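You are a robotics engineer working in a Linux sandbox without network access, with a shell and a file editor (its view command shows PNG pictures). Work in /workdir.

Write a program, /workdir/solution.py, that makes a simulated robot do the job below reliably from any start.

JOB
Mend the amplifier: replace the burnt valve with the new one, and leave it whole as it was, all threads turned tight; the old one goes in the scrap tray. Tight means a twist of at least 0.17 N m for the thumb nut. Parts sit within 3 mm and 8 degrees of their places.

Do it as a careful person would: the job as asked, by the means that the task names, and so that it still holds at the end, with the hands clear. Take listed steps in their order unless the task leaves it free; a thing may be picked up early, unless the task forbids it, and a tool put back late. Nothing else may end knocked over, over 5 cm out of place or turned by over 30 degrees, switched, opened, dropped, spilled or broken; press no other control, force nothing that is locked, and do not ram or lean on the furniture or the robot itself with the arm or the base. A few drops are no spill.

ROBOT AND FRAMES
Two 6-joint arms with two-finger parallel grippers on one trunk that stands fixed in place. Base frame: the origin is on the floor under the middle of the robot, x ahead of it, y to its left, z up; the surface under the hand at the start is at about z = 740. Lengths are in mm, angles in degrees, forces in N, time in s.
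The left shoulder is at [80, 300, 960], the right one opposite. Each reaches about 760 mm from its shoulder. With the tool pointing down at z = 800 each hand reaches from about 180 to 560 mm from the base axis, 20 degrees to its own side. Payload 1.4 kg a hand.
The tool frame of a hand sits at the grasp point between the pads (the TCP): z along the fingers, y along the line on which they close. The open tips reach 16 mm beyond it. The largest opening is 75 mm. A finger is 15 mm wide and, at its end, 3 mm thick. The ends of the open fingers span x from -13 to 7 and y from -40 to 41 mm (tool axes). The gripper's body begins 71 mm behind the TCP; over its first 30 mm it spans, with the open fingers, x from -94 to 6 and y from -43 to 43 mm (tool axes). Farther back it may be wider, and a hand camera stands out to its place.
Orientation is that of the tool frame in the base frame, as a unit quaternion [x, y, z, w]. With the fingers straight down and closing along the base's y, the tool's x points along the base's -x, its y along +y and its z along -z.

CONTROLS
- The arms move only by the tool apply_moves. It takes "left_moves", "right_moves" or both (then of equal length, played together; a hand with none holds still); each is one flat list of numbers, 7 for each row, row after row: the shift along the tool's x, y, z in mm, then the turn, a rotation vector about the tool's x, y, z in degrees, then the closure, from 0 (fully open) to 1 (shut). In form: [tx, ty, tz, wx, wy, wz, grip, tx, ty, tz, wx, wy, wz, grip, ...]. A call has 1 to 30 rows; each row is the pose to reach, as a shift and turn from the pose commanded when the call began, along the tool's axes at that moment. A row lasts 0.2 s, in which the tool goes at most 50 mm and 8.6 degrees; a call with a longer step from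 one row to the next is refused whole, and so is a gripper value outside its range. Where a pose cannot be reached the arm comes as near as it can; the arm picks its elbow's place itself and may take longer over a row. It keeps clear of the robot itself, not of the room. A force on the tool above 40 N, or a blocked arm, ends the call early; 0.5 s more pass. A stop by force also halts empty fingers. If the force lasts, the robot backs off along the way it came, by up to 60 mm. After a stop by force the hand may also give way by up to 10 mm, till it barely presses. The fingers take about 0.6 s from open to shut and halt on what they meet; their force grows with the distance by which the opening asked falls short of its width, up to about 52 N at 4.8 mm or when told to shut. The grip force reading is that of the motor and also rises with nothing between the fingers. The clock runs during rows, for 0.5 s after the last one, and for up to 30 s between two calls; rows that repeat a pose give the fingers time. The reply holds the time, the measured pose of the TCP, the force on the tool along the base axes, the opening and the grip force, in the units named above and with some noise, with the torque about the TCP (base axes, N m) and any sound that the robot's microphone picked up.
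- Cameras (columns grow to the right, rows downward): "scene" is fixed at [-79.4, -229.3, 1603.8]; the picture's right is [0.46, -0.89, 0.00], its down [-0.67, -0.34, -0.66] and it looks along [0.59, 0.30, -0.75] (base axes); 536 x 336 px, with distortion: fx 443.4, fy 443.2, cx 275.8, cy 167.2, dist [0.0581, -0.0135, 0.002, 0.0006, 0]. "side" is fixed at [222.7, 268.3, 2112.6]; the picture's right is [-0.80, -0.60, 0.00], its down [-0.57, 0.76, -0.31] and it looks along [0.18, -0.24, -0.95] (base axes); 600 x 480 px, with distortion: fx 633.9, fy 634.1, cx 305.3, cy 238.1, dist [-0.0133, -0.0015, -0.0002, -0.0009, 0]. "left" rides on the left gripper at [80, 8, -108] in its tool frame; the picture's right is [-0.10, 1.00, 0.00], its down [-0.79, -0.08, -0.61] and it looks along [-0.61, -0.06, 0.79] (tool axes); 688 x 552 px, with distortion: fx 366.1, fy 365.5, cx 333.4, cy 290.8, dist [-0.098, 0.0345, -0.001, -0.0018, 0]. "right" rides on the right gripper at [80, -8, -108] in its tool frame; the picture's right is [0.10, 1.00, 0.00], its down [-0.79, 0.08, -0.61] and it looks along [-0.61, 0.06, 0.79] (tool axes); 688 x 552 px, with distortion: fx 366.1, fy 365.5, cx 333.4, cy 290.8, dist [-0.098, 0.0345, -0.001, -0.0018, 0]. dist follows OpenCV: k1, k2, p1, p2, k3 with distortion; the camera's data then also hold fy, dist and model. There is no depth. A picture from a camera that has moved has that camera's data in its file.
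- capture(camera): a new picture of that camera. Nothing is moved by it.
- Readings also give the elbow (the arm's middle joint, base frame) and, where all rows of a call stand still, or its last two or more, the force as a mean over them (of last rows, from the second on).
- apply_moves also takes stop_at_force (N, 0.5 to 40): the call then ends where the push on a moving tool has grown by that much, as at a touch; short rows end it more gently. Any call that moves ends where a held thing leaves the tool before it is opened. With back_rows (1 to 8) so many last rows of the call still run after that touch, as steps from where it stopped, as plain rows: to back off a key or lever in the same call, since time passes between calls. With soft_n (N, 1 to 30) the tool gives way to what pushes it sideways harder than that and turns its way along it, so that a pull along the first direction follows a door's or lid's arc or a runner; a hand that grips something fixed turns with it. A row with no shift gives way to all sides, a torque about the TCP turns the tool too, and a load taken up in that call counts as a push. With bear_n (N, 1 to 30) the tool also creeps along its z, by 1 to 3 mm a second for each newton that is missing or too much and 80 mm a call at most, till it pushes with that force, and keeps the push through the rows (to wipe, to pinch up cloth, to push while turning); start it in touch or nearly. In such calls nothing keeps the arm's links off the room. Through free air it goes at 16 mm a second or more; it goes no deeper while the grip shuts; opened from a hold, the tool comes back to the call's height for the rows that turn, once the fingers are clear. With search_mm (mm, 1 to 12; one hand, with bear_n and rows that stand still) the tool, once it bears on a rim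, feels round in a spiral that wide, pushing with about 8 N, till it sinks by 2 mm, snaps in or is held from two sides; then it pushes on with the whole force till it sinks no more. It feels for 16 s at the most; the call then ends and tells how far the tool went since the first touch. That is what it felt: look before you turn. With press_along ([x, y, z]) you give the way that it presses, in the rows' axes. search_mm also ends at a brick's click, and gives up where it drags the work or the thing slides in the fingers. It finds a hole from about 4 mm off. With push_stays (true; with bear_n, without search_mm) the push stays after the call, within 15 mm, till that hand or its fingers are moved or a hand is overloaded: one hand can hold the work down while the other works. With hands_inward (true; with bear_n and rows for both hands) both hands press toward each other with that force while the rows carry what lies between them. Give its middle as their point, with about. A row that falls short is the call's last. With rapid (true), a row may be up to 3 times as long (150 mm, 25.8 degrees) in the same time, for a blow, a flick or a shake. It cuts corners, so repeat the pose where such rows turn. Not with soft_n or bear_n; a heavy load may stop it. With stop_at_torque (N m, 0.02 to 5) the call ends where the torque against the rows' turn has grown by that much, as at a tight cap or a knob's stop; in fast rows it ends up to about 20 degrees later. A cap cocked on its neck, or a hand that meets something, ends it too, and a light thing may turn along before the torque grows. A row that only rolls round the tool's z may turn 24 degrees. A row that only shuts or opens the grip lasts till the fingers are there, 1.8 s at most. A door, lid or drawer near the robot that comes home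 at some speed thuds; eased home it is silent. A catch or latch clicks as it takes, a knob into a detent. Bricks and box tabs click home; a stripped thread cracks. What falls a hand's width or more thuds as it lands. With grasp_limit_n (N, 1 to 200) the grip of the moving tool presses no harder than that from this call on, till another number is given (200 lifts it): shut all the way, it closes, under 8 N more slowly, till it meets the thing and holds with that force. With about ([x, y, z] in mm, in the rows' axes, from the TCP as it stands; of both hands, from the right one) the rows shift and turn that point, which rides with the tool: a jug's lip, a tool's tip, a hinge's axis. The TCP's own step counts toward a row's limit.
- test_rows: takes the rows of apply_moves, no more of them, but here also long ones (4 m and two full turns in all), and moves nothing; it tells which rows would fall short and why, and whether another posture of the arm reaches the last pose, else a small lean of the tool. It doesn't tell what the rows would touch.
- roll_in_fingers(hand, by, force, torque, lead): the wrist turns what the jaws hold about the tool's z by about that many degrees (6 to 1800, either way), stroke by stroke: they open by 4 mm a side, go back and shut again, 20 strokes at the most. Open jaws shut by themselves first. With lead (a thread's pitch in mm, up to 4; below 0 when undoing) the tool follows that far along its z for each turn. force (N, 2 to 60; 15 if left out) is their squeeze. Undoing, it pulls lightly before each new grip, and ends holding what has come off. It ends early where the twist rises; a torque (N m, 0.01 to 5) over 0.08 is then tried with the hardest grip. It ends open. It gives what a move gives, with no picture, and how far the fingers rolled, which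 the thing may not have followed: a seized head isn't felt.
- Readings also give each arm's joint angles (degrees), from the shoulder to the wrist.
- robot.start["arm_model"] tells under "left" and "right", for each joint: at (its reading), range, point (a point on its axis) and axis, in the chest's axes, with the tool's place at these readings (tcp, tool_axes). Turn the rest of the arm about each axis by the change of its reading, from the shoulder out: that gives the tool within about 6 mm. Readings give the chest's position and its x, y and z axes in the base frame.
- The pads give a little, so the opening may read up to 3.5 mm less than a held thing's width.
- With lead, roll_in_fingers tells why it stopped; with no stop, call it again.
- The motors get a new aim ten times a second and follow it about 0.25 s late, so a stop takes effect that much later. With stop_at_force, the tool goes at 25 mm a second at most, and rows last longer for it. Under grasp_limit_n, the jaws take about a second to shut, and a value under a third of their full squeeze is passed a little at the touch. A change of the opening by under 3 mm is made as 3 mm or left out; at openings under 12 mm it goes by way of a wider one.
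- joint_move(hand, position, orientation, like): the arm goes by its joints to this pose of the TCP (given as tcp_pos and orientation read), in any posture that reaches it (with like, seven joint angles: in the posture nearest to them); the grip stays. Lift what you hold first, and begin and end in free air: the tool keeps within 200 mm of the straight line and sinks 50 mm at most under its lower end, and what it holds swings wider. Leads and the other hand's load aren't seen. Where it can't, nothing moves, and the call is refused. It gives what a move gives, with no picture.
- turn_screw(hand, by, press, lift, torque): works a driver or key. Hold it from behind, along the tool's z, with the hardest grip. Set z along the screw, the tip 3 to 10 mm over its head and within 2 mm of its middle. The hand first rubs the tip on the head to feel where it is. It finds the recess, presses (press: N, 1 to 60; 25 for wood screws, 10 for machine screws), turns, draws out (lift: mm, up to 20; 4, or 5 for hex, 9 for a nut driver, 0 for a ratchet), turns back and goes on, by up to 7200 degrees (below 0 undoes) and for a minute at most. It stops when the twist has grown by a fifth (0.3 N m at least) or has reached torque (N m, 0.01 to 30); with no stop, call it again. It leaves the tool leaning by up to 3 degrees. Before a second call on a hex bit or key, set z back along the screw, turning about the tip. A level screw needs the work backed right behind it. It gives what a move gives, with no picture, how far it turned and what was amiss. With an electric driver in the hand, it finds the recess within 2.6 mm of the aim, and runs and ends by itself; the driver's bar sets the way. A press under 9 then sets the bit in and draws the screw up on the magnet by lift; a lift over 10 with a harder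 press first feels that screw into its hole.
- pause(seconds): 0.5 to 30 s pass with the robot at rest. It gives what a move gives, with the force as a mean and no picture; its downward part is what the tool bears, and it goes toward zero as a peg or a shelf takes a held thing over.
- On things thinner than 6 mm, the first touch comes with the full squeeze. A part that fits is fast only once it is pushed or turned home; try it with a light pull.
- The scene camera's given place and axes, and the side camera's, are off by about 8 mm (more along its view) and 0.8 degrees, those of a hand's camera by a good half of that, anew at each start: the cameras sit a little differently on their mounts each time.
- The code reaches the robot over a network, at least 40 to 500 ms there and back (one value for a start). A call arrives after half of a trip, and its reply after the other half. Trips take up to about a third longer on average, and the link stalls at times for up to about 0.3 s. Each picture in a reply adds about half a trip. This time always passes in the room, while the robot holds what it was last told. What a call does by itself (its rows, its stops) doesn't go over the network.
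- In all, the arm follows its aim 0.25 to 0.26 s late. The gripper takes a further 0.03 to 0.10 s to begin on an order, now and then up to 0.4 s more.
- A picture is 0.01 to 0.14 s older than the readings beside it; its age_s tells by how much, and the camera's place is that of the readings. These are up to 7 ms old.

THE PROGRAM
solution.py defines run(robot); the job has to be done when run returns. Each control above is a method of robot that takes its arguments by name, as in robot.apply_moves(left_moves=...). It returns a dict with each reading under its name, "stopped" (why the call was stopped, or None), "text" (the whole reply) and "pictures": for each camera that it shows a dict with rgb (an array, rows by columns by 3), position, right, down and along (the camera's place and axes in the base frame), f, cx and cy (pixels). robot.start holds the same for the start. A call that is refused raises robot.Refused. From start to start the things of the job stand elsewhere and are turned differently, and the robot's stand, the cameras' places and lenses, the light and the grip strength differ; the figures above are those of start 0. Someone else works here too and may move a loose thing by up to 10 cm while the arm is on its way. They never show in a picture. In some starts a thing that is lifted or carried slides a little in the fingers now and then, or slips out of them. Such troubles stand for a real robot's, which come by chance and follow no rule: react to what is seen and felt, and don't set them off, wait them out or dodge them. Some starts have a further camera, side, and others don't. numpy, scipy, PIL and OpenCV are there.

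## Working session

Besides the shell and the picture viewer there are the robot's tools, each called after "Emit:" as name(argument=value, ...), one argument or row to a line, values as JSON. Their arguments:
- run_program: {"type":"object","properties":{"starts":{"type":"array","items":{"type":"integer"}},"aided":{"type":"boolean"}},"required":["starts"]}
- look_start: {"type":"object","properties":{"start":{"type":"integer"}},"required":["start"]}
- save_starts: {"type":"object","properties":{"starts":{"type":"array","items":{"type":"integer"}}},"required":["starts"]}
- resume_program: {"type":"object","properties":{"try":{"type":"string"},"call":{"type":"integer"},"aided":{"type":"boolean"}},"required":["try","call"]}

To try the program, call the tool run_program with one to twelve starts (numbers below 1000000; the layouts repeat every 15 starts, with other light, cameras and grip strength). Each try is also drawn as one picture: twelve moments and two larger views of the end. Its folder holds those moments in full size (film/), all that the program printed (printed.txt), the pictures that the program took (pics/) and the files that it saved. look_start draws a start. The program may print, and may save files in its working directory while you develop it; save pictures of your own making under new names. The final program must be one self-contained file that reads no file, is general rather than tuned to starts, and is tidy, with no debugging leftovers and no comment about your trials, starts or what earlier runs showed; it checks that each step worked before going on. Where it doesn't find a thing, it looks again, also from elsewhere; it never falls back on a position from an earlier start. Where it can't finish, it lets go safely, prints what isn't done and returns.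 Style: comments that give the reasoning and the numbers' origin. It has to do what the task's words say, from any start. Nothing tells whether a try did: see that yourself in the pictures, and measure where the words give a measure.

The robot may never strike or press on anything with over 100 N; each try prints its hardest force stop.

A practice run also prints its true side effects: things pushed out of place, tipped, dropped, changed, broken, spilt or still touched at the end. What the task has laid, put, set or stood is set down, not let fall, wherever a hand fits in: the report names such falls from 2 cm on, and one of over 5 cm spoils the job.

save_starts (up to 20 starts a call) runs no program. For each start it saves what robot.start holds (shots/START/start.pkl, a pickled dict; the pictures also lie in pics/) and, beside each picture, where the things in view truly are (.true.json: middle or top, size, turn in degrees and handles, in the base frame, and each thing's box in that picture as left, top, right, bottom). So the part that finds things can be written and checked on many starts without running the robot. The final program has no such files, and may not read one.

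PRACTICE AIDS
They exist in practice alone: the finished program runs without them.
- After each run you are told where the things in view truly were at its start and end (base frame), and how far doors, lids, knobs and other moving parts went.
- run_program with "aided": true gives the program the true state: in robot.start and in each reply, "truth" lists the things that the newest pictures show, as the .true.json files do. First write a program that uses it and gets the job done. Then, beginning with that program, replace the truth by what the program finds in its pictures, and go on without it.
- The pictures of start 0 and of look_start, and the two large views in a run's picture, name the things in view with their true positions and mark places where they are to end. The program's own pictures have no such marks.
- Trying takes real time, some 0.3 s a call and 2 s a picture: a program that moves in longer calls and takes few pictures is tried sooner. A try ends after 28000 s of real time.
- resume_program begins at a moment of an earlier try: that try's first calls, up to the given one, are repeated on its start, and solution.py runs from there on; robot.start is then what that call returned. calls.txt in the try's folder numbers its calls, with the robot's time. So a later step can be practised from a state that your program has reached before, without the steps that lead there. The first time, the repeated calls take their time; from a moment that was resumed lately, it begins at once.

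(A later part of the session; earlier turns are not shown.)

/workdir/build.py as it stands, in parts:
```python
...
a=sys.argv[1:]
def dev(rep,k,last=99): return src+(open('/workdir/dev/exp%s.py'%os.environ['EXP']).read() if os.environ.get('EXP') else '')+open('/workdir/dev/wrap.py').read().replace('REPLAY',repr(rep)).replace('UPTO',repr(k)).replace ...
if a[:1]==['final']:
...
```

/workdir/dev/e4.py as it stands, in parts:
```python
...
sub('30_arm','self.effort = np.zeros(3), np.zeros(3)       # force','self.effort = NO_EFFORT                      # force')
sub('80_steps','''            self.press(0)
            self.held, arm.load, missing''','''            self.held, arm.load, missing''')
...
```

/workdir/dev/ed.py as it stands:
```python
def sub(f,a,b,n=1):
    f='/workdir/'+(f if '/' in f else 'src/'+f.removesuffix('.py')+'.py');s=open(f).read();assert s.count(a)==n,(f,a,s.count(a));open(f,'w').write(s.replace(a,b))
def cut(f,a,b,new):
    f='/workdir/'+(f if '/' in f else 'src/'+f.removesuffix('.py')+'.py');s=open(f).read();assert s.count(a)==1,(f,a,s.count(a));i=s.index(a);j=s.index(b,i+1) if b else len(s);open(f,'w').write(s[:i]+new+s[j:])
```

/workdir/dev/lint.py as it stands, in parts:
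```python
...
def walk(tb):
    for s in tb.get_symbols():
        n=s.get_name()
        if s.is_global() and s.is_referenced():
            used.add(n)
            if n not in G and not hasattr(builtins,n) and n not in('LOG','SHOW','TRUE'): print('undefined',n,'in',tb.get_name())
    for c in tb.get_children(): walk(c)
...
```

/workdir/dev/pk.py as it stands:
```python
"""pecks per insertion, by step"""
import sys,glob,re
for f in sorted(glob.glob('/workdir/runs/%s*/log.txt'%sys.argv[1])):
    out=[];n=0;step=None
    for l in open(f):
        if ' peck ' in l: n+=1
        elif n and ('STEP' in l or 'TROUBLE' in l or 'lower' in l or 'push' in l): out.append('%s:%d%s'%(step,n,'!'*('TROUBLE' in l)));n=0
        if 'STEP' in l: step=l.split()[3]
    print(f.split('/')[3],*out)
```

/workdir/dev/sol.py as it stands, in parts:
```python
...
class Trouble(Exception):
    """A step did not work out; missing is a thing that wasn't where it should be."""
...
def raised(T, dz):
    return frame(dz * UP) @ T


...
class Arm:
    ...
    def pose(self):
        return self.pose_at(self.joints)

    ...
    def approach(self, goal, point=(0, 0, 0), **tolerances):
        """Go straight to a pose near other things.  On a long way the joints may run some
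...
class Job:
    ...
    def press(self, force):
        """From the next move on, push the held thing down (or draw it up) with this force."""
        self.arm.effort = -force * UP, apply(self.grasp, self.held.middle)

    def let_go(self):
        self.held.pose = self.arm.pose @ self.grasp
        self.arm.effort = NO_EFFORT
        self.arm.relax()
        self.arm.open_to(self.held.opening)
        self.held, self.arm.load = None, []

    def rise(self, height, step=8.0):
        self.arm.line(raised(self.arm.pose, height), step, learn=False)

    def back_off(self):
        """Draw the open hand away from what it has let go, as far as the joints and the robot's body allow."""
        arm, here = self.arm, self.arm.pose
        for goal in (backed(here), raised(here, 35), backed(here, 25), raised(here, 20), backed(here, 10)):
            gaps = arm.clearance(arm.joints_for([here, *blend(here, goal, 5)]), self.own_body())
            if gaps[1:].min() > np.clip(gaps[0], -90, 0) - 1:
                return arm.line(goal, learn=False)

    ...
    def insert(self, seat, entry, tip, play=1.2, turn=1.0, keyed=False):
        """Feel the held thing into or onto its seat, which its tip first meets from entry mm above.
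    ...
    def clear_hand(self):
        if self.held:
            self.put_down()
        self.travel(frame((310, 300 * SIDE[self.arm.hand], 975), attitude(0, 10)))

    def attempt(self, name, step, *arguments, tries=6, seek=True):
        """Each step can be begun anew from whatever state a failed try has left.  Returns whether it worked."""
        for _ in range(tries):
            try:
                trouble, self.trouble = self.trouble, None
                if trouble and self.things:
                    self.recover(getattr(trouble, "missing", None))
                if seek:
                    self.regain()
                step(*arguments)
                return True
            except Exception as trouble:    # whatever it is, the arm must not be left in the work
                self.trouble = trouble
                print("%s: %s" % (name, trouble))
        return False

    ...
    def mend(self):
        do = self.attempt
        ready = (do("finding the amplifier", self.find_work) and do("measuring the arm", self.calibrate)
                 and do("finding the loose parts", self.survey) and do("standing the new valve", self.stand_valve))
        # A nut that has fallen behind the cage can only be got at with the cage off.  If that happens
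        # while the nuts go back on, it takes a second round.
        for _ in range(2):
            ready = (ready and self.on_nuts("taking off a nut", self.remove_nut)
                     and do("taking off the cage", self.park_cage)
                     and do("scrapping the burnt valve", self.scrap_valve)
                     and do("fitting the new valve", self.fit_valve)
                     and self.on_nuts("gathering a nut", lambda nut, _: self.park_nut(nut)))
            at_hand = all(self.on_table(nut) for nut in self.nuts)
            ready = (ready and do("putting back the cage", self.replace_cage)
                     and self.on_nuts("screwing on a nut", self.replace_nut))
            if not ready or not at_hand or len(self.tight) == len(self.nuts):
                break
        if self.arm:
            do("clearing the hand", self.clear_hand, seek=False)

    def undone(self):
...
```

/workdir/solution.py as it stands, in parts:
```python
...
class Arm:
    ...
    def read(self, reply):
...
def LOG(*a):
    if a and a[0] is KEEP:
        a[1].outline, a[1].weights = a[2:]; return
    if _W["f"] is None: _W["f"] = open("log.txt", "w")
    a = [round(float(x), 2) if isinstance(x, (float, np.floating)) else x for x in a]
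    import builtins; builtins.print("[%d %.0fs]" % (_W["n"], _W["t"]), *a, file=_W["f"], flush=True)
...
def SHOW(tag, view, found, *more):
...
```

```bash
cd /workdir; python3 dev/pk.py 062; python3 build.py final; wc solution.py; python3 -m py_compile solution.py; grep -n -i "LOG(\|SHOW(\|truth\|open(\|pickle\|imwrite\|trial\|batch\|debug\|TODO\|earlier\|runs\b\|starts\b" solution.py; sed -n 1,40p solution.py; python3 - <<'EOF'
import ast
t=ast.parse(open('/workdir/solution.py').read())
# locals that are stored and never read
for f in ast.walk(t):
    if isinstance(f,ast.FunctionDef):
        st={n.id for n in ast.walk(f) if isinstance(n,ast.Name) and isinstance(n.ctx,ast.Store)}|{a.arg for a in f.args.args}
        ld={n.id for n in ast.walk(f) if isinstance(n,ast.Name) and isinstance(n.ctx,ast.Load)}
        u=st-ld-{'_','self'}
        if u: print(f.name,f.lineno,u)
EOF
```

```text
062_start226 3:1 8:1 11:1 12:1 13:1
062_start227 3:1 8:1 11:2 12:1 13:1
062_start232 3:2 8:2 11:1 12:1 13:1
062_start236 3:8 8:1 11:1 12:1 13:1
062_start238 3:4 8:2 11:1 12:1 13:1
062_start253 3:1 8:1 11:2 12:1 13:1
  2699  18093 142247 solution.py
206:    r, g, b = np.moveaxis(np.log(np.asarray(rgb, np.float32) + 12), -1, 0)
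1181:    ridge = np.log((grey + 10) / (sides + 10)) * (np.roll(shown, 8) | np.roll(shown, -8))
"""Replace the amplifier's burnt valve.  Lengths in mm, angles in degrees, forces in N."""
import itertools
from contextlib import suppress
from functools import partial

import cv2
import numpy as np
from numpy.linalg import inv, norm
from scipy.spatial.transform import Rotation

TABLE = 740.0
UP = np.array([0.0, 0.0, 1.0])


class Trouble(Exception):
    """A step did not work out; missing is a thing that wasn't where it should be."""

    def __init__(self, what, missing=None):
        super().__init__(what)
        self.missing = missing


class NoView(Trouble):
    """The camera can't be brought to see a place."""


# ---------------------------------------------------------------- frames

def rot(x=0.0, y=0.0, z=0.0):
    """Rotation matrix of a rotation vector."""
    return cv2.Rodrigues(np.radians([float(x), float(y), float(z)]))[0]


def rotvec(R):
    return Rotation.from_matrix(R[..., :3, :3]).as_rotvec(degrees=True)


def frame(p=(0, 0, 0), R=None):
    T = np.eye(4)
    T[:3, 3] = p
```

```bash
cd /workdir; sed -n '/    def send/,/    def approach/p' src/30_arm.py
```

```text
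    def send(self, aims, **options):
        """Play joint aims, one a row.  Steps that are too long for a row are split."""
        if not self.sure:
            self.renew_aim()
        path = [self.sent]
        for aim in map(self.with_effort, aims):
            for count in itertools.count(1):
                part = np.linspace(path[-1], aim, count + 1)
                steps = inv(forward(self.hand, part[:-1])) @ forward(self.hand, part[1:])
                # A load is carried at half speed.  As the elbow nears straight (-76 degrees), its brisk
                # moves read as ever larger forces, so they are kept small.
                if (norm(steps[:, :3, 3], axis=1).max() < (20 if self.load else 40)
                        and norm(rotvec(steps), axis=1).max() < 8.3
                        and abs(part[1, 2] - part[0, 2]) < (max(part[:, 2].min() + 76, 17) / 27) ** 2):
                    break
            path += list(part[1:])
        for first in range(1, len(path), 30):
            part = np.array(path[first:first + 30])
            steps = inv(forward(self.hand, self.sent)) @ forward(self.hand, part)
            rows = np.c_[steps[:, :3, 3], rotvec(steps), np.full(len(steps), self.closure)]
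            try:
                self.read(self.robot.apply_moves(**{self.hand + "_moves": rows.ravel().tolist()}, **options))
            except self.robot.Refused as refusal:
                raise Trouble("a move was refused: %s" % refusal)
            self.sent = part[-1]
            if self.reply["stopped"] or "out of reach" in self.reply["text"]:
                self.aim, self.sent, self.sure = self.q, self.q, False
                raise Trouble("the arm stopped: %s" % (self.reply["stopped"] or "out of reach"))
            if self.load and self.opening < 4:
                raise Trouble("the fingers are empty")
        self.aim = aims[-1]

    def renew_aim(self):
        """Rows count from the last aim, which is only roughly known at the start and after a stop, so
        set it anew.  That is refused while the hand touches something; till then the rough one will do."""
        q, here = self.q, forward(self.hand, self.q)
        with suppress(self.robot.Refused):
            self.read(self.robot.joint_move(hand=self.hand, position=here[:3, 3].tolist(),
                                            orientation=Rotation.from_matrix(here[:3, :3]).as_quat().tolist(),
                                            like=self.reply[self.hand + "_joint angles"]))
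            self.sent, self.sure = q, not self.reply["stopped"]

    @property
    def middle(self):
        """The aim, counted from the joints, that just bears the arm's weight."""
        return (self.dead[1] - self.dead[0]) / 2

    def lead(self, way):
        """How far the aim has to run ahead of joints that move the given way (-1 to 1 each)."""
        return way * np.where(way > 0, self.dead[1], self.dead[0])

    def run_joints(self, path, learn=True, **options):
        """Follow joint angles, with the aim ahead by the friction."""
        path = np.asarray(path)
        if not (slack(path) > -1).all():
            raise Trouble("a pose is out of reach")
        steps = np.diff(np.vstack([self.joints, path]), axis=0)
        way, trail, aims = np.zeros(6), self.trail, []
        for q, step in zip(path, steps):
            way = np.clip(way + step / 0.12, -1, 1)
            trail = np.clip(trail - step, -self.BACKLASH, self.BACKLASH)
            aims.append(q - trail + self.lead(way))
        before = self.q
        self.send(aims + aims[-1:] * 2, **options)
        if learn:
            for j in np.flatnonzero((np.abs(way) == 1) & (way * (self.q - before) > 0.5)):
                short = np.clip(way[j] * (self.aim[j] - self.q[j]), 0, 2.2)
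                self.dead[int(way[j] > 0), j] += 0.25 * (short - self.dead[int(way[j] > 0), j])

    def travel(self, goal, obstacles, gap=15):
        """Go to a pose through free air."""
        goal = self.joints_for(goal)
        if slack(goal) < 0:
            raise Trouble("a pose is out of reach")
        for q in self.route(goal, obstacles, gap):
            # The last bit is taken slowly, so that the joints don't coast past it.
            near = q - (q - self.joints) * min(0.5, 1.5 / max(np.abs(q - self.joints).max(), 1e-6))
            self.run_joints([near, q])

    def follow(self, poses, **options):
        self.run_joints(self.joints_for(poses), **options)

    def line(self, goal, step=8.0, **options):
        """Go straight to a pose, step mm a row."""
        far = max(norm(goal[:3, 3] - self.pose[:3, 3]) / step, norm(rotvec(goal @ inv(self.pose))) / (0.6 * step))
        self.follow(blend(self.pose, goal, int(far) + 1), **options)

    def approach(self, goal, point=(0, 0, 0), **tolerances):
```

```bash
cd /workdir; python3 - <<'EOF'
import sys
sys.path.insert(0,'/workdir/dev')
from ed import *
sub('80_steps','''    def attempt(self, name''','''    def leave_anywhere(self):
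        """The last resort for a thing that has no place: rest it on whatever is below it.
        The arm gives by 1 mm for 0.4 N, so a step of 10 mm that meets something presses but lightly."""
        if self.held:
            self.press(1)
            while True:
                height = self.arm.pose[2, 3]
                self.rise(-10, step=2)
                if self.arm.pose[2, 3] > height - 4:
                    break
            self.let_go()
            self.back_off()
        self.clear_hand()

    def attempt(self, name''')
sub('80_steps','''        if self.arm:
            do("clearing the hand", self.clear_hand, seek=False)
''','''        if self.arm and not do("clearing the hand", self.clear_hand, tries=4, seek=False):
            do("letting go", self.leave_anywhere, seek=False)
''')
sub('10_geometry','''"""Replace the amplifier's burnt valve.  Lengths in mm, angles in degrees, forces in N."""''','''"""Replace the amplifier's burnt valve.  Lengths in mm, angles in degrees, forces in N.

The arm that is nearer to the amplifier does all the work.  Things are found by fitting their models to
the edges in its camera's pictures, and its own errors are first measured against the amplifier that way.
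It then stands the new valve in the wooden block, takes off the thumb nuts and the cage, lays the burnt
valve in the tray, presses the new one home with its white line to the dot, puts the cage back and
tightens the nuts (see Job.mend).  Each step is checked by sight, feel or sound.  What has slipped or
been moved is sought again, and the step is begun anew.
"""''')
EOF
cat > dev/exp4.py <<'EOF'

# ==== experiment: every insertion fails
def _failing(job, seat, entry, tip, **kw):
    job.arm.approach(raised(seat, entry + 4) @ inv(job.grasp), level=1, height=1.6, turn=1, tries=2)
    raise Trouble("forced: doesn't go in")
Job.insert = _failing
EOF
EXP=4 python3 build.py 060_start228 8; python3 dev/lint.py
```

```text
resume 060_start228 call 321
undefined KEEP in __init__
unused globals set()
attr? __dict__ 952
attr? append 1675
unused attrs set()
long lines []
```

Emit:
resume_program(
  try="060_start228",
  call=321,
  aided=true,
)

```text
start 228: the program ran to its end; ended at 966 s after 83 calls; force stops 0; side effects: none; picture: runs/063_start228/film.png
truly, at the start (base frame, mm): valve cage middle [471.0, 130.0, 860.0], turned -90.0 degrees; preamp valve middle [471.0, 190.0, 821.0], turned -90.0 degrees; new valve middle [363.0, 336.0, 755.0], turned -65.0 degrees; rectifier valve middle [471.0, 70.0, 826.0], turned -90.0 degrees; thumb nut middle [471.0, 231.0, 897.0], turned -90.0 degrees; thumb nut middle [471.0, 29.0, 897.0], turned -90.0 degrees; burnt valve middle [471.0, 130.0, 831.0], turned -90.0 degrees; amp scrap top [587.0, 348.0, 744.0], turned -104.0 degrees; cream bobbin middle [477.0, -246.0, 746.0], turned -90.0 degrees; black bobbin middle [477.0, -364.0, 746.0], turned -90.0 degrees; amplifier volume knob middle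 [426.0, 120.0, 775.0], turned to -135.0 degrees (shut -135.0, open 135.0); amplifier chassis middle [503.0, 130.0, 822.0], turned -90.0 degrees; scrap tray middle [587.0, 348.0, 753.0], turned -104.0 degrees; brass base plate middle [490.0, -108.0, 760.0], turned -90.0 degrees; amplifier tone knob middle [426.0, 72.0, 775.0], turned to -135.0 degrees (shut -135.0, open 135.0); red bar magnet middle [559.0, -108.0, 752.0], turned -90.0 degrees
truly, at the end (base frame, mm): valve cage middle [299.0, 181.0, 804.0], turned -75.0 degrees; preamp valve middle [471.0, 190.0, 821.0], turned -90.0 degrees; new valve middle [502.0, 360.0, 755.0], turned -16.0 degrees; rectifier valve middle [471.0, 70.0, 826.0], turned -90.0 degrees; thumb nut middle [360.0, 11.0, 747.0], turned -78.0 degrees; thumb nut middle [420.0, -77.0, 747.0], turned -99.0 degrees; burnt valve middle [598.0, 344.0, 759.0], turned -97.0 degrees; cream bobbin middle [477.0, -246.0, 746.0], turned -90.0 degrees; black bobbin middle [477.0, -364.0, 746.0], turned -90.0 degrees; amplifier volume knob middle [426.0, 120.0, 775.0], turned to -135.0 degrees (shut -135.0, open 135.0); brass base plate middle [490.0, -108.0, 760.0], turned -90.0 degrees; amplifier chassis middle [503.0, 130.0, 822.0], turned -90.0 degrees; amplifier tone knob middle [426.0, 72.0, 775.0], turned to -135.0 degrees (shut -135.0, open 135.0); red bar magnet middle [559.0, -108.0, 752.0], turned -90.0 degrees; scrap tray middle [587.0, 348.0, 753.0], turned -104.0 degrees; blue bar magnet middle [601.0, -108.0, 752.0], turned -90.0 degrees
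truly, parts that move: amplifier volume knob turns from -135 (shut) to 135 (open) degrees: -135 at the start, -135 to -135 on the way, -135 at the end; amplifier tone knob turns from -135 (shut) to 135 (open) degrees: -135 at the start, -135 to -135 on the way, -135 at the end
fitting the new valve: forced: doesn't go in
fitting the new valve: forced: doesn't go in
fitting the new valve: forced: doesn't go in
fitting the new valve: forced: doesn't go in
fitting the new valve: forced: doesn't go in
fitting the new valve: forced: doesn't go in
clearing the hand: forced: doesn't go in
clearing the hand: forced: doesn't go in
clearing the hand: forced: doesn't go in
clearing the hand: forced: doesn't go in
NOT DONE: the new valve is not fitted; the cage is not on; a nut is not on tight
```

```bash
cd /workdir; python3 build.py final; python3 -m py_compile solution.py; grep -c "LOG(\|SHOW(" solution.py; md5sum solution.py; cp solution.py dev/final_ctx14.py
```

```text
0
833ec2952024b31116fccbb8d366442c  solution.py
```

Emit:
run_program(
  starts=[300,301,302,303,304,305],
)

```text
start 300: the program ran to its end; ended at 1797 s after 657 calls; force stops 0; side effects: none; picture: runs/064_start300/film.png
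truly, at the start (base frame, mm): valve cage middle [425.0, -170.0, 860.0], turned -135.0 degrees; preamp valve middle [467.0, -128.0, 821.0], turned -135.0 degrees; new valve middle [414.0, -79.0, 755.0], turned 144.0 degrees; rectifier valve middle [383.0, -213.0, 826.0], turned -135.0 degrees; thumb nut middle [496.0, -99.0, 897.0], turned -135.0 degrees; thumb nut middle [354.0, -242.0, 897.0], turned -135.0 degrees; burnt valve middle [425.0, -170.0, 831.0], turned -135.0 degrees; amp scrap top [660.0, -9.0, 744.0], turned 168.0 degrees; amplifier chassis middle [448.0, -193.0, 822.0], turned -135.0 degrees; amplifier tone knob middle [352.0, -180.0, 775.0], turned to -135.0 degrees (shut -135.0, open 135.0); red bar magnet middle [319.0, -401.0, 752.0], turned -135.0 degrees; blue bar magnet middle [349.0, -431.0, 752.0], turned -135.0 degrees; brass base plate middle [270.0, -352.0, 760.0], turned -135.0 degrees; amplifier volume knob middle [386.0, -146.0, 775.0], turned to -135.0 degrees (shut -135.0, open 135.0); bass pickup cover middle [395.0, -482.0, 750.0], turned -135.0 degrees; cream bobbin middle [163.0, -441.0, 746.0], turned -135.0 degrees
truly, at the end (base frame, mm): valve cage middle [424.0, -171.0, 860.0], turned -135.0 degrees; preamp valve middle [467.0, -128.0, 821.0], turned -135.0 degrees; new valve middle [425.0, -170.0, 831.0], turned -135.0 degrees; rectifier valve middle [383.0, -213.0, 826.0], turned -135.0 degrees; thumb nut middle [496.0, -99.0, 897.0], turned -158.0 degrees; thumb nut middle [354.0, -242.0, 897.0], turned -85.0 degrees; burnt valve middle [662.0, -4.0, 759.0], turned 168.0 degrees; amp scrap top [660.0, -9.0, 744.0], turned 168.0 degrees; amplifier tone knob middle [352.0, -180.0, 775.0], turned to -135.0 degrees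 (shut -135.0, open 135.0); brass base plate middle [270.0, -352.0, 760.0], turned -135.0 degrees; red bar magnet middle [319.0, -401.0, 752.0], turned -135.0 degrees; amplifier chassis middle [448.0, -193.0, 822.0], turned -135.0 degrees; amplifier volume knob middle [386.0, -146.0, 775.0], turned to -135.0 degrees (shut -135.0, open 135.0); blue bar magnet middle [349.0, -431.0, 752.0], turned -135.0 degrees; bass pickup cover middle [395.0, -482.0, 750.0], turned -135.0 degrees; cream bobbin middle [163.0, -441.0, 746.0], turned -135.0 degrees
truly, parts that move: amplifier tone knob turns from -135 (shut) to 135 (open) degrees: -135 at the start, -135 to -135 on the way, -135 at the end; amplifier volume knob turns from -135 (shut) to 135 (open) degrees: -135 at the start, -135 to -135 on the way, -135 at the end
a nut is tight at 0.42 N m
a nut is tight at 0.48 N m
The amplifier is mended.

start 301: the program ran to its end; ended at 1634 s after 672 calls; force stops 0; side effects: none; picture: runs/064_start301/film.png
truly, at the start (base frame, mm): valve cage middle [425.0, -170.0, 860.0], turned -135.0 degrees; preamp valve middle [467.0, -128.0, 821.0], turned -135.0 degrees; new valve middle [393.0, -86.0, 755.0], turned 156.0 degrees; rectifier valve middle [383.0, -213.0, 826.0], turned -135.0 degrees; thumb nut middle [496.0, -99.0, 897.0], turned -135.0 degrees; thumb nut middle [354.0, -242.0, 897.0], turned -135.0 degrees; burnt valve middle [425.0, -170.0, 831.0], turned -135.0 degrees; amp scrap top [657.0, -69.0, 744.0], turned -112.0 degrees; amplifier chassis middle [448.0, -193.0, 822.0], turned -135.0 degrees; amplifier tone knob middle [352.0, -180.0, 775.0], turned to -135.0 degrees (shut -135.0, open 135.0); red bar magnet middle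 [319.0, -401.0, 752.0], turned -135.0 degrees; blue bar magnet middle [349.0, -431.0, 752.0], turned -135.0 degrees; brass base plate middle [270.0, -352.0, 760.0], turned -135.0 degrees; amplifier volume knob middle [386.0, -146.0, 775.0], turned to -135.0 degrees (shut -135.0, open 135.0); bass pickup cover middle [395.0, -482.0, 750.0], turned -135.0 degrees; cream bobbin middle [163.0, -441.0, 746.0], turned -135.0 degrees
truly, at the end (base frame, mm): valve cage middle [424.0, -171.0, 860.0], turned -135.0 degrees; preamp valve middle [467.0, -128.0, 821.0], turned -135.0 degrees; new valve middle [425.0, -170.0, 831.0], turned -136.0 degrees; rectifier valve middle [383.0, -213.0, 826.0], turned -135.0 degrees; thumb nut middle [496.0, -99.0, 897.0], turned 166.0 degrees; thumb nut middle [354.0, -242.0, 897.0], turned -103.0 degrees; burnt valve middle [672.0, -58.0, 759.0], turned 63.0 degrees; amp scrap top [657.0, -69.0, 744.0], turned -112.0 degrees; brass base plate middle [270.0, -352.0, 760.0], turned -135.0 degrees; amplifier tone knob middle [352.0, -180.0, 775.0], turned to -135.0 degrees (shut -135.0, open 135.0); red bar magnet middle [319.0, -401.0, 752.0], turned -135.0 degrees; blue bar magnet middle [349.0, -431.0, 752.0], turned -135.0 degrees; amplifier chassis middle [448.0, -193.0, 822.0], turned -135.0 degrees; amplifier volume knob middle [386.0, -146.0, 775.0], turned to -135.0 degrees (shut -135.0, open 135.0); bass pickup cover middle [395.0, -482.0, 750.0], turned -135.0 degrees; cream bobbin middle [163.0, -441.0, 746.0], turned -135.0 degrees
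truly, parts that move: amplifier tone knob turns from -135 (shut) to 135 (open) degrees: -135 at the start, -135 to -135 on the way, -135 at the end; amplifier volume knob turns from -135 (shut) to 135 (open) degrees: -135 at the start, -135 to -135 on the way, -135 at the end
a nut is tight at 0.33 N m
a nut is tight at 0.45 N m
The amplifier is mended.

start 302: the program ran to its end; ended at 1676 s after 675 calls; force stops 0; side effects: none; picture: runs/064_start302/film.png
truly, at the start (base frame, mm): valve cage middle [460.0, -206.0, 860.0], turned -135.0 degrees; preamp valve middle [503.0, -163.0, 821.0], turned -135.0 degrees; new valve middle [447.0, -79.0, 755.0], turned 66.0 degrees; rectifier valve middle [418.0, -248.0, 826.0], turned -135.0 degrees; thumb nut middle [532.0, -134.0, 897.0], turned -135.0 degrees; thumb nut middle [389.0, -277.0, 897.0], turned -135.0 degrees; burnt valve middle [460.0, -206.0, 831.0], turned -135.0 degrees; amp scrap top [526.0, 56.0, 744.0], turned 101.0 degrees; brass base plate middle [305.0, -387.0, 760.0], turned -135.0 degrees; amplifier tone knob middle [387.0, -215.0, 775.0], turned to -135.0 degrees (shut -135.0, open 135.0); red bar magnet middle [354.0, -436.0, 752.0], turned -135.0 degrees; amplifier volume knob middle [421.0, -181.0, 775.0], turned to -135.0 degrees (shut -135.0, open 135.0); amplifier chassis middle [483.0, -228.0, 822.0], turned -135.0 degrees; blue bar magnet middle [384.0, -466.0, 752.0], turned -135.0 degrees; cream bobbin middle [199.0, -476.0, 746.0], turned -135.0 degrees; bass pickup cover middle [430.0, -518.0, 750.0], turned -135.0 degrees
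truly, at the end (base frame, mm): valve cage middle [459.0, -206.0, 860.0], turned -135.0 degrees; preamp valve middle [503.0, -163.0, 821.0], turned -135.0 degrees; new valve middle [460.0, -206.0, 831.0], turned -133.0 degrees; rectifier valve middle [418.0, -248.0, 826.0], turned -135.0 degrees; thumb nut middle [532.0, -134.0, 897.0], turned -118.0 degrees; thumb nut middle [389.0, -277.0, 897.0], turned 111.0 degrees; burnt valve middle [543.0, 58.0, 759.0], turned 103.0 degrees; amp scrap top [529.0, 58.0, 744.0], turned 102.0 degrees; amplifier tone knob middle [387.0, -215.0, 775.0], turned to -135.0 degrees (shut -135.0, open 135.0); brass base plate middle [305.0, -387.0, 760.0], turned -135.0 degrees; amplifier volume knob middle [421.0, -181.0, 775.0], turned to -135.0 degrees (shut -135.0, open 135.0); red bar magnet middle [354.0, -436.0, 752.0], turned -135.0 degrees; amplifier chassis middle [483.0, -228.0, 822.0], turned -135.0 degrees; blue bar magnet middle [384.0, -466.0, 752.0], turned -135.0 degrees; cream bobbin middle [199.0, -476.0, 746.0], turned -135.0 degrees; bass pickup cover middle [430.0, -518.0, 750.0], turned -135.0 degrees
truly, parts that move: amplifier tone knob turns from -135 (shut) to 135 (open) degrees: -135 at the start, -135 to -135 on the way, -135 at the end; amplifier volume knob turns from -135 (shut) to 135 (open) degrees: -135 at the start, -135 to -135 on the way, -135 at the end
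a nut is tight at 0.38 N m
screwing on a nut: the arm stopped: stopped in row 7 (right hand): the held thing left the tool; the commanded pose is now the measured one
a nut is tight at 0.41 N m
The amplifier is mended.

start 303: the program ran to its end; ended at 1850 s after 676 calls; force stops 0; side effects: none; picture: runs/064_start303/film.png
truly, at the start (base frame, mm): valve cage middle [471.0, 130.0, 860.0], turned -90.0 degrees; preamp valve middle [471.0, 190.0, 821.0], turned -90.0 degrees; new valve middle [363.0, 336.0, 755.0], turned -65.0 degrees; rectifier valve middle [471.0, 70.0, 826.0], turned -90.0 degrees; thumb nut middle [471.0, 231.0, 897.0], turned -90.0 degrees; thumb nut middle [471.0, 29.0, 897.0], turned -90.0 degrees; burnt valve middle [471.0, 130.0, 831.0], turned -90.0 degrees; amp scrap top [587.0, 348.0, 744.0], turned -104.0 degrees; cream bobbin middle [477.0, -246.0, 746.0], turned -90.0 degrees; black bobbin middle [477.0, -364.0, 746.0], turned -90.0 degrees; amplifier volume knob middle [426.0, 120.0, 775.0], turned to -135.0 degrees (shut -135.0, open 135.0); amplifier chassis middle [503.0, 130.0, 822.0], turned -90.0 degrees; scrap tray middle [587.0, 348.0, 753.0], turned -104.0 degrees; brass base plate middle [490.0, -108.0, 760.0], turned -90.0 degrees; amplifier tone knob middle [426.0, 72.0, 775.0], turned to -135.0 degrees (shut -135.0, open 135.0); red bar magnet middle [559.0, -108.0, 752.0], turned -90.0 degrees
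truly, at the end (base frame, mm): valve cage middle [470.0, 130.0, 860.0], turned -90.0 degrees; preamp valve middle [471.0, 190.0, 821.0], turned -90.0 degrees; new valve middle [471.0, 130.0, 831.0], turned -90.0 degrees; rectifier valve middle [471.0, 70.0, 826.0], turned -90.0 degrees; thumb nut middle [471.0, 231.0, 897.0], turned 36.0 degrees; thumb nut middle [471.0, 29.0, 897.0], turned -149.0 degrees; burnt valve middle [598.0, 338.0, 759.0], turned -95.0 degrees; amp scrap top [587.0, 348.0, 744.0], turned -104.0 degrees; cream bobbin middle [477.0, -246.0, 746.0], turned -90.0 degrees; black bobbin middle [477.0, -364.0, 746.0], turned -90.0 degrees; amplifier volume knob middle [426.0, 120.0, 775.0], turned to -135.0 degrees (shut -135.0, open 135.0); brass base plate middle [490.0, -108.0, 760.0], turned -90.0 degrees; amplifier chassis middle [503.0, 130.0, 822.0], turned -90.0 degrees; amplifier tone knob middle [426.0, 72.0, 775.0], turned to -135.0 degrees (shut -135.0, open 135.0); red bar magnet middle [559.0, -108.0, 752.0], turned -90.0 degrees; scrap tray middle [587.0, 348.0, 753.0], turned -104.0 degrees
truly, parts that move: amplifier volume knob turns from -135 (shut) to 135 (open) degrees: -135 at the start, -135 to -135 on the way, -135 at the end; amplifier tone knob turns from -135 (shut) to 135 (open) degrees: -135 at the start, -135 to -135 on the way, -135 at the end
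taking off a nut: the arm stopped: stopped in row 9 (left hand): the held thing left the tool; the commanded pose is now the measured one
a nut is tight at 0.34 N m
screwing on a nut: the nut is not where it should be
a nut is tight at 0.37 N m
The amplifier is mended.

start 304: the program ran to its end; ended at 1349 s after 543 calls; force stops 0; side effects: none; picture: runs/064_start304/film.png
truly, at the start (base frame, mm): valve cage middle [471.0, 230.0, 860.0], turned -90.0 degrees; preamp valve middle [471.0, 290.0, 821.0], turned -90.0 degrees; new valve middle [394.0, 358.0, 755.0], turned 175.0 degrees; rectifier valve middle [471.0, 170.0, 826.0], turned -90.0 degrees; thumb nut middle [471.0, 331.0, 897.0], turned -90.0 degrees; thumb nut middle [471.0, 129.0, 897.0], turned -90.0 degrees; burnt valve middle [471.0, 230.0, 831.0], turned -90.0 degrees; amp scrap top [545.0, 430.0, 744.0], turned -93.0 degrees; black bobbin middle [477.0, -264.0, 746.0], turned -90.0 degrees; cream bobbin middle [477.0, -146.0, 746.0], turned -90.0 degrees; brass base plate middle [490.0, -8.0, 760.0], turned -90.0 degrees; red bar magnet middle [559.0, -8.0, 752.0], turned -90.0 degrees; blue bar magnet middle [601.0, -8.0, 752.0], turned -90.0 degrees; bass pickup cover middle [670.0, -12.0, 750.0], turned -90.0 degrees; scrap tray middle [545.0, 430.0, 753.0], turned -93.0 degrees; amplifier volume knob middle [426.0, 220.0, 775.0], turned to -135.0 degrees (shut -135.0, open 135.0)
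truly, at the end (base frame, mm): valve cage middle [470.0, 230.0, 860.0], turned -90.0 degrees; preamp valve middle [471.0, 290.0, 821.0], turned -90.0 degrees; new valve middle [471.0, 230.0, 831.0], turned -90.0 degrees; rectifier valve middle [471.0, 170.0, 826.0], turned -90.0 degrees; thumb nut middle [471.0, 331.0, 897.0], turned 175.0 degrees; thumb nut middle [471.0, 129.0, 897.0], turned -128.0 degrees; burnt valve middle [546.0, 416.0, 759.0], turned 62.0 degrees; amp scrap top [545.0, 430.0, 744.0], turned -93.0 degrees; amplifier volume knob middle [426.0, 220.0, 775.0], turned to -135.0 degrees (shut -135.0, open 135.0); black bobbin middle [477.0, -264.0, 746.0], turned -90.0 degrees; amplifier tone knob middle [426.0, 172.0, 775.0], turned to -135.0 degrees (shut -135.0, open 135.0); amplifier chassis middle [503.0, 230.0, 822.0], turned -90.0 degrees; cream bobbin middle [477.0, -146.0, 746.0], turned -90.0 degrees; scrap tray middle [545.0, 430.0, 753.0], turned -93.0 degrees; brass base plate middle [490.0, -8.0, 760.0], turned -90.0 degrees; red bar magnet middle [559.0, -8.0, 752.0], turned -90.0 degrees
truly, parts that move: amplifier volume knob turns from -135 (shut) to 135 (open) degrees: -135 at the start, -135 to -135 on the way, -135 at the end; amplifier tone knob turns from -135 (shut) to 135 (open) degrees: -135 at the start, -135 to -135 on the way, -135 at the end
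a nut is tight at 0.33 N m
a nut is tight at 0.41 N m
The amplifier is mended.

start 305: the program ran to its end; ended at 1607 s after 618 calls; force stops 0; side effects: none; picture: runs/064_start305/film.png
truly, at the start (base frame, mm): valve cage middle [471.0, 130.0, 860.0], turned -90.0 degrees; preamp valve middle [471.0, 190.0, 821.0], turned -90.0 degrees; new valve middle [397.0, 322.0, 755.0], turned 149.0 degrees; rectifier valve middle [471.0, 70.0, 826.0], turned -90.0 degrees; thumb nut middle [471.0, 231.0, 897.0], turned -90.0 degrees; thumb nut middle [471.0, 29.0, 897.0], turned -90.0 degrees; burnt valve middle [471.0, 130.0, 831.0], turned -90.0 degrees; amp scrap top [608.0, 340.0, 744.0], turned -99.0 degrees; cream bobbin middle [477.0, -246.0, 746.0], turned -90.0 degrees; black bobbin middle [477.0, -364.0, 746.0], turned -90.0 degrees; amplifier volume knob middle [426.0, 120.0, 775.0], turned to -135.0 degrees (shut -135.0, open 135.0); amplifier chassis middle [503.0, 130.0, 822.0], turned -90.0 degrees; brass base plate middle [490.0, -108.0, 760.0], turned -90.0 degrees; scrap tray middle [608.0, 340.0, 753.0], turned -99.0 degrees; amplifier tone knob middle [426.0, 72.0, 775.0], turned to -135.0 degrees (shut -135.0, open 135.0); red bar magnet middle [559.0, -108.0, 752.0], turned -90.0 degrees
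truly, at the end (base frame, mm): valve cage middle [470.0, 130.0, 860.0], turned -90.0 degrees; preamp valve middle [471.0, 190.0, 821.0], turned -90.0 degrees; new valve middle [471.0, 130.0, 831.0], turned -89.0 degrees; rectifier valve middle [471.0, 70.0, 826.0], turned -90.0 degrees; thumb nut middle [471.0, 231.0, 897.0], turned -48.0 degrees; thumb nut middle [471.0, 29.0, 897.0], turned -55.0 degrees; burnt valve middle [623.0, 340.0, 759.0], turned -87.0 degrees; amp scrap top [608.0, 340.0, 744.0], turned -99.0 degrees; cream bobbin middle [477.0, -246.0, 746.0], turned -90.0 degrees; black bobbin middle [477.0, -364.0, 746.0], turned -90.0 degrees; amplifier volume knob middle [426.0, 120.0, 775.0], turned to -135.0 degrees (shut -135.0, open 135.0); brass base plate middle [490.0, -108.0, 760.0], turned -90.0 degrees; amplifier chassis middle [503.0, 130.0, 822.0], turned -90.0 degrees; amplifier tone knob middle [426.0, 72.0, 775.0], turned to -135.0 degrees (shut -135.0, open 135.0); red bar magnet middle [559.0, -108.0, 752.0], turned -90.0 degrees; blue bar magnet middle [601.0, -108.0, 752.0], turned -90.0 degrees
truly, parts that move: amplifier volume knob turns from -135 (shut) to 135 (open) degrees: -135 at the start, -135 to -135 on the way, -135 at the end; amplifier tone knob turns from -135 (shut) to 135 (open) degrees: -135 at the start, -135 to -135 on the way, -135 at the end
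a nut is tight at 0.30 N m
a nut is tight at 0.36 N m
The amplifier is mended.
```

```bash
cd /workdir; md5sum solution.py dev/final_ctx14.py; wc -l solution.py; ls runs | tail -20
```

```text
833ec2952024b31116fccbb8d366442c  solution.py
833ec2952024b31116fccbb8d366442c  dev/final_ctx14.py
2721 solution.py
060_start230
061_start220
061_start221
061_start222
061_start223
061_start224
061_start225
062_start226
062_start227
062_start232
062_start236
062_start238
062_start253
063_start228
064_start300
064_start301
064_start302
064_start303
064_start304
064_start305
```

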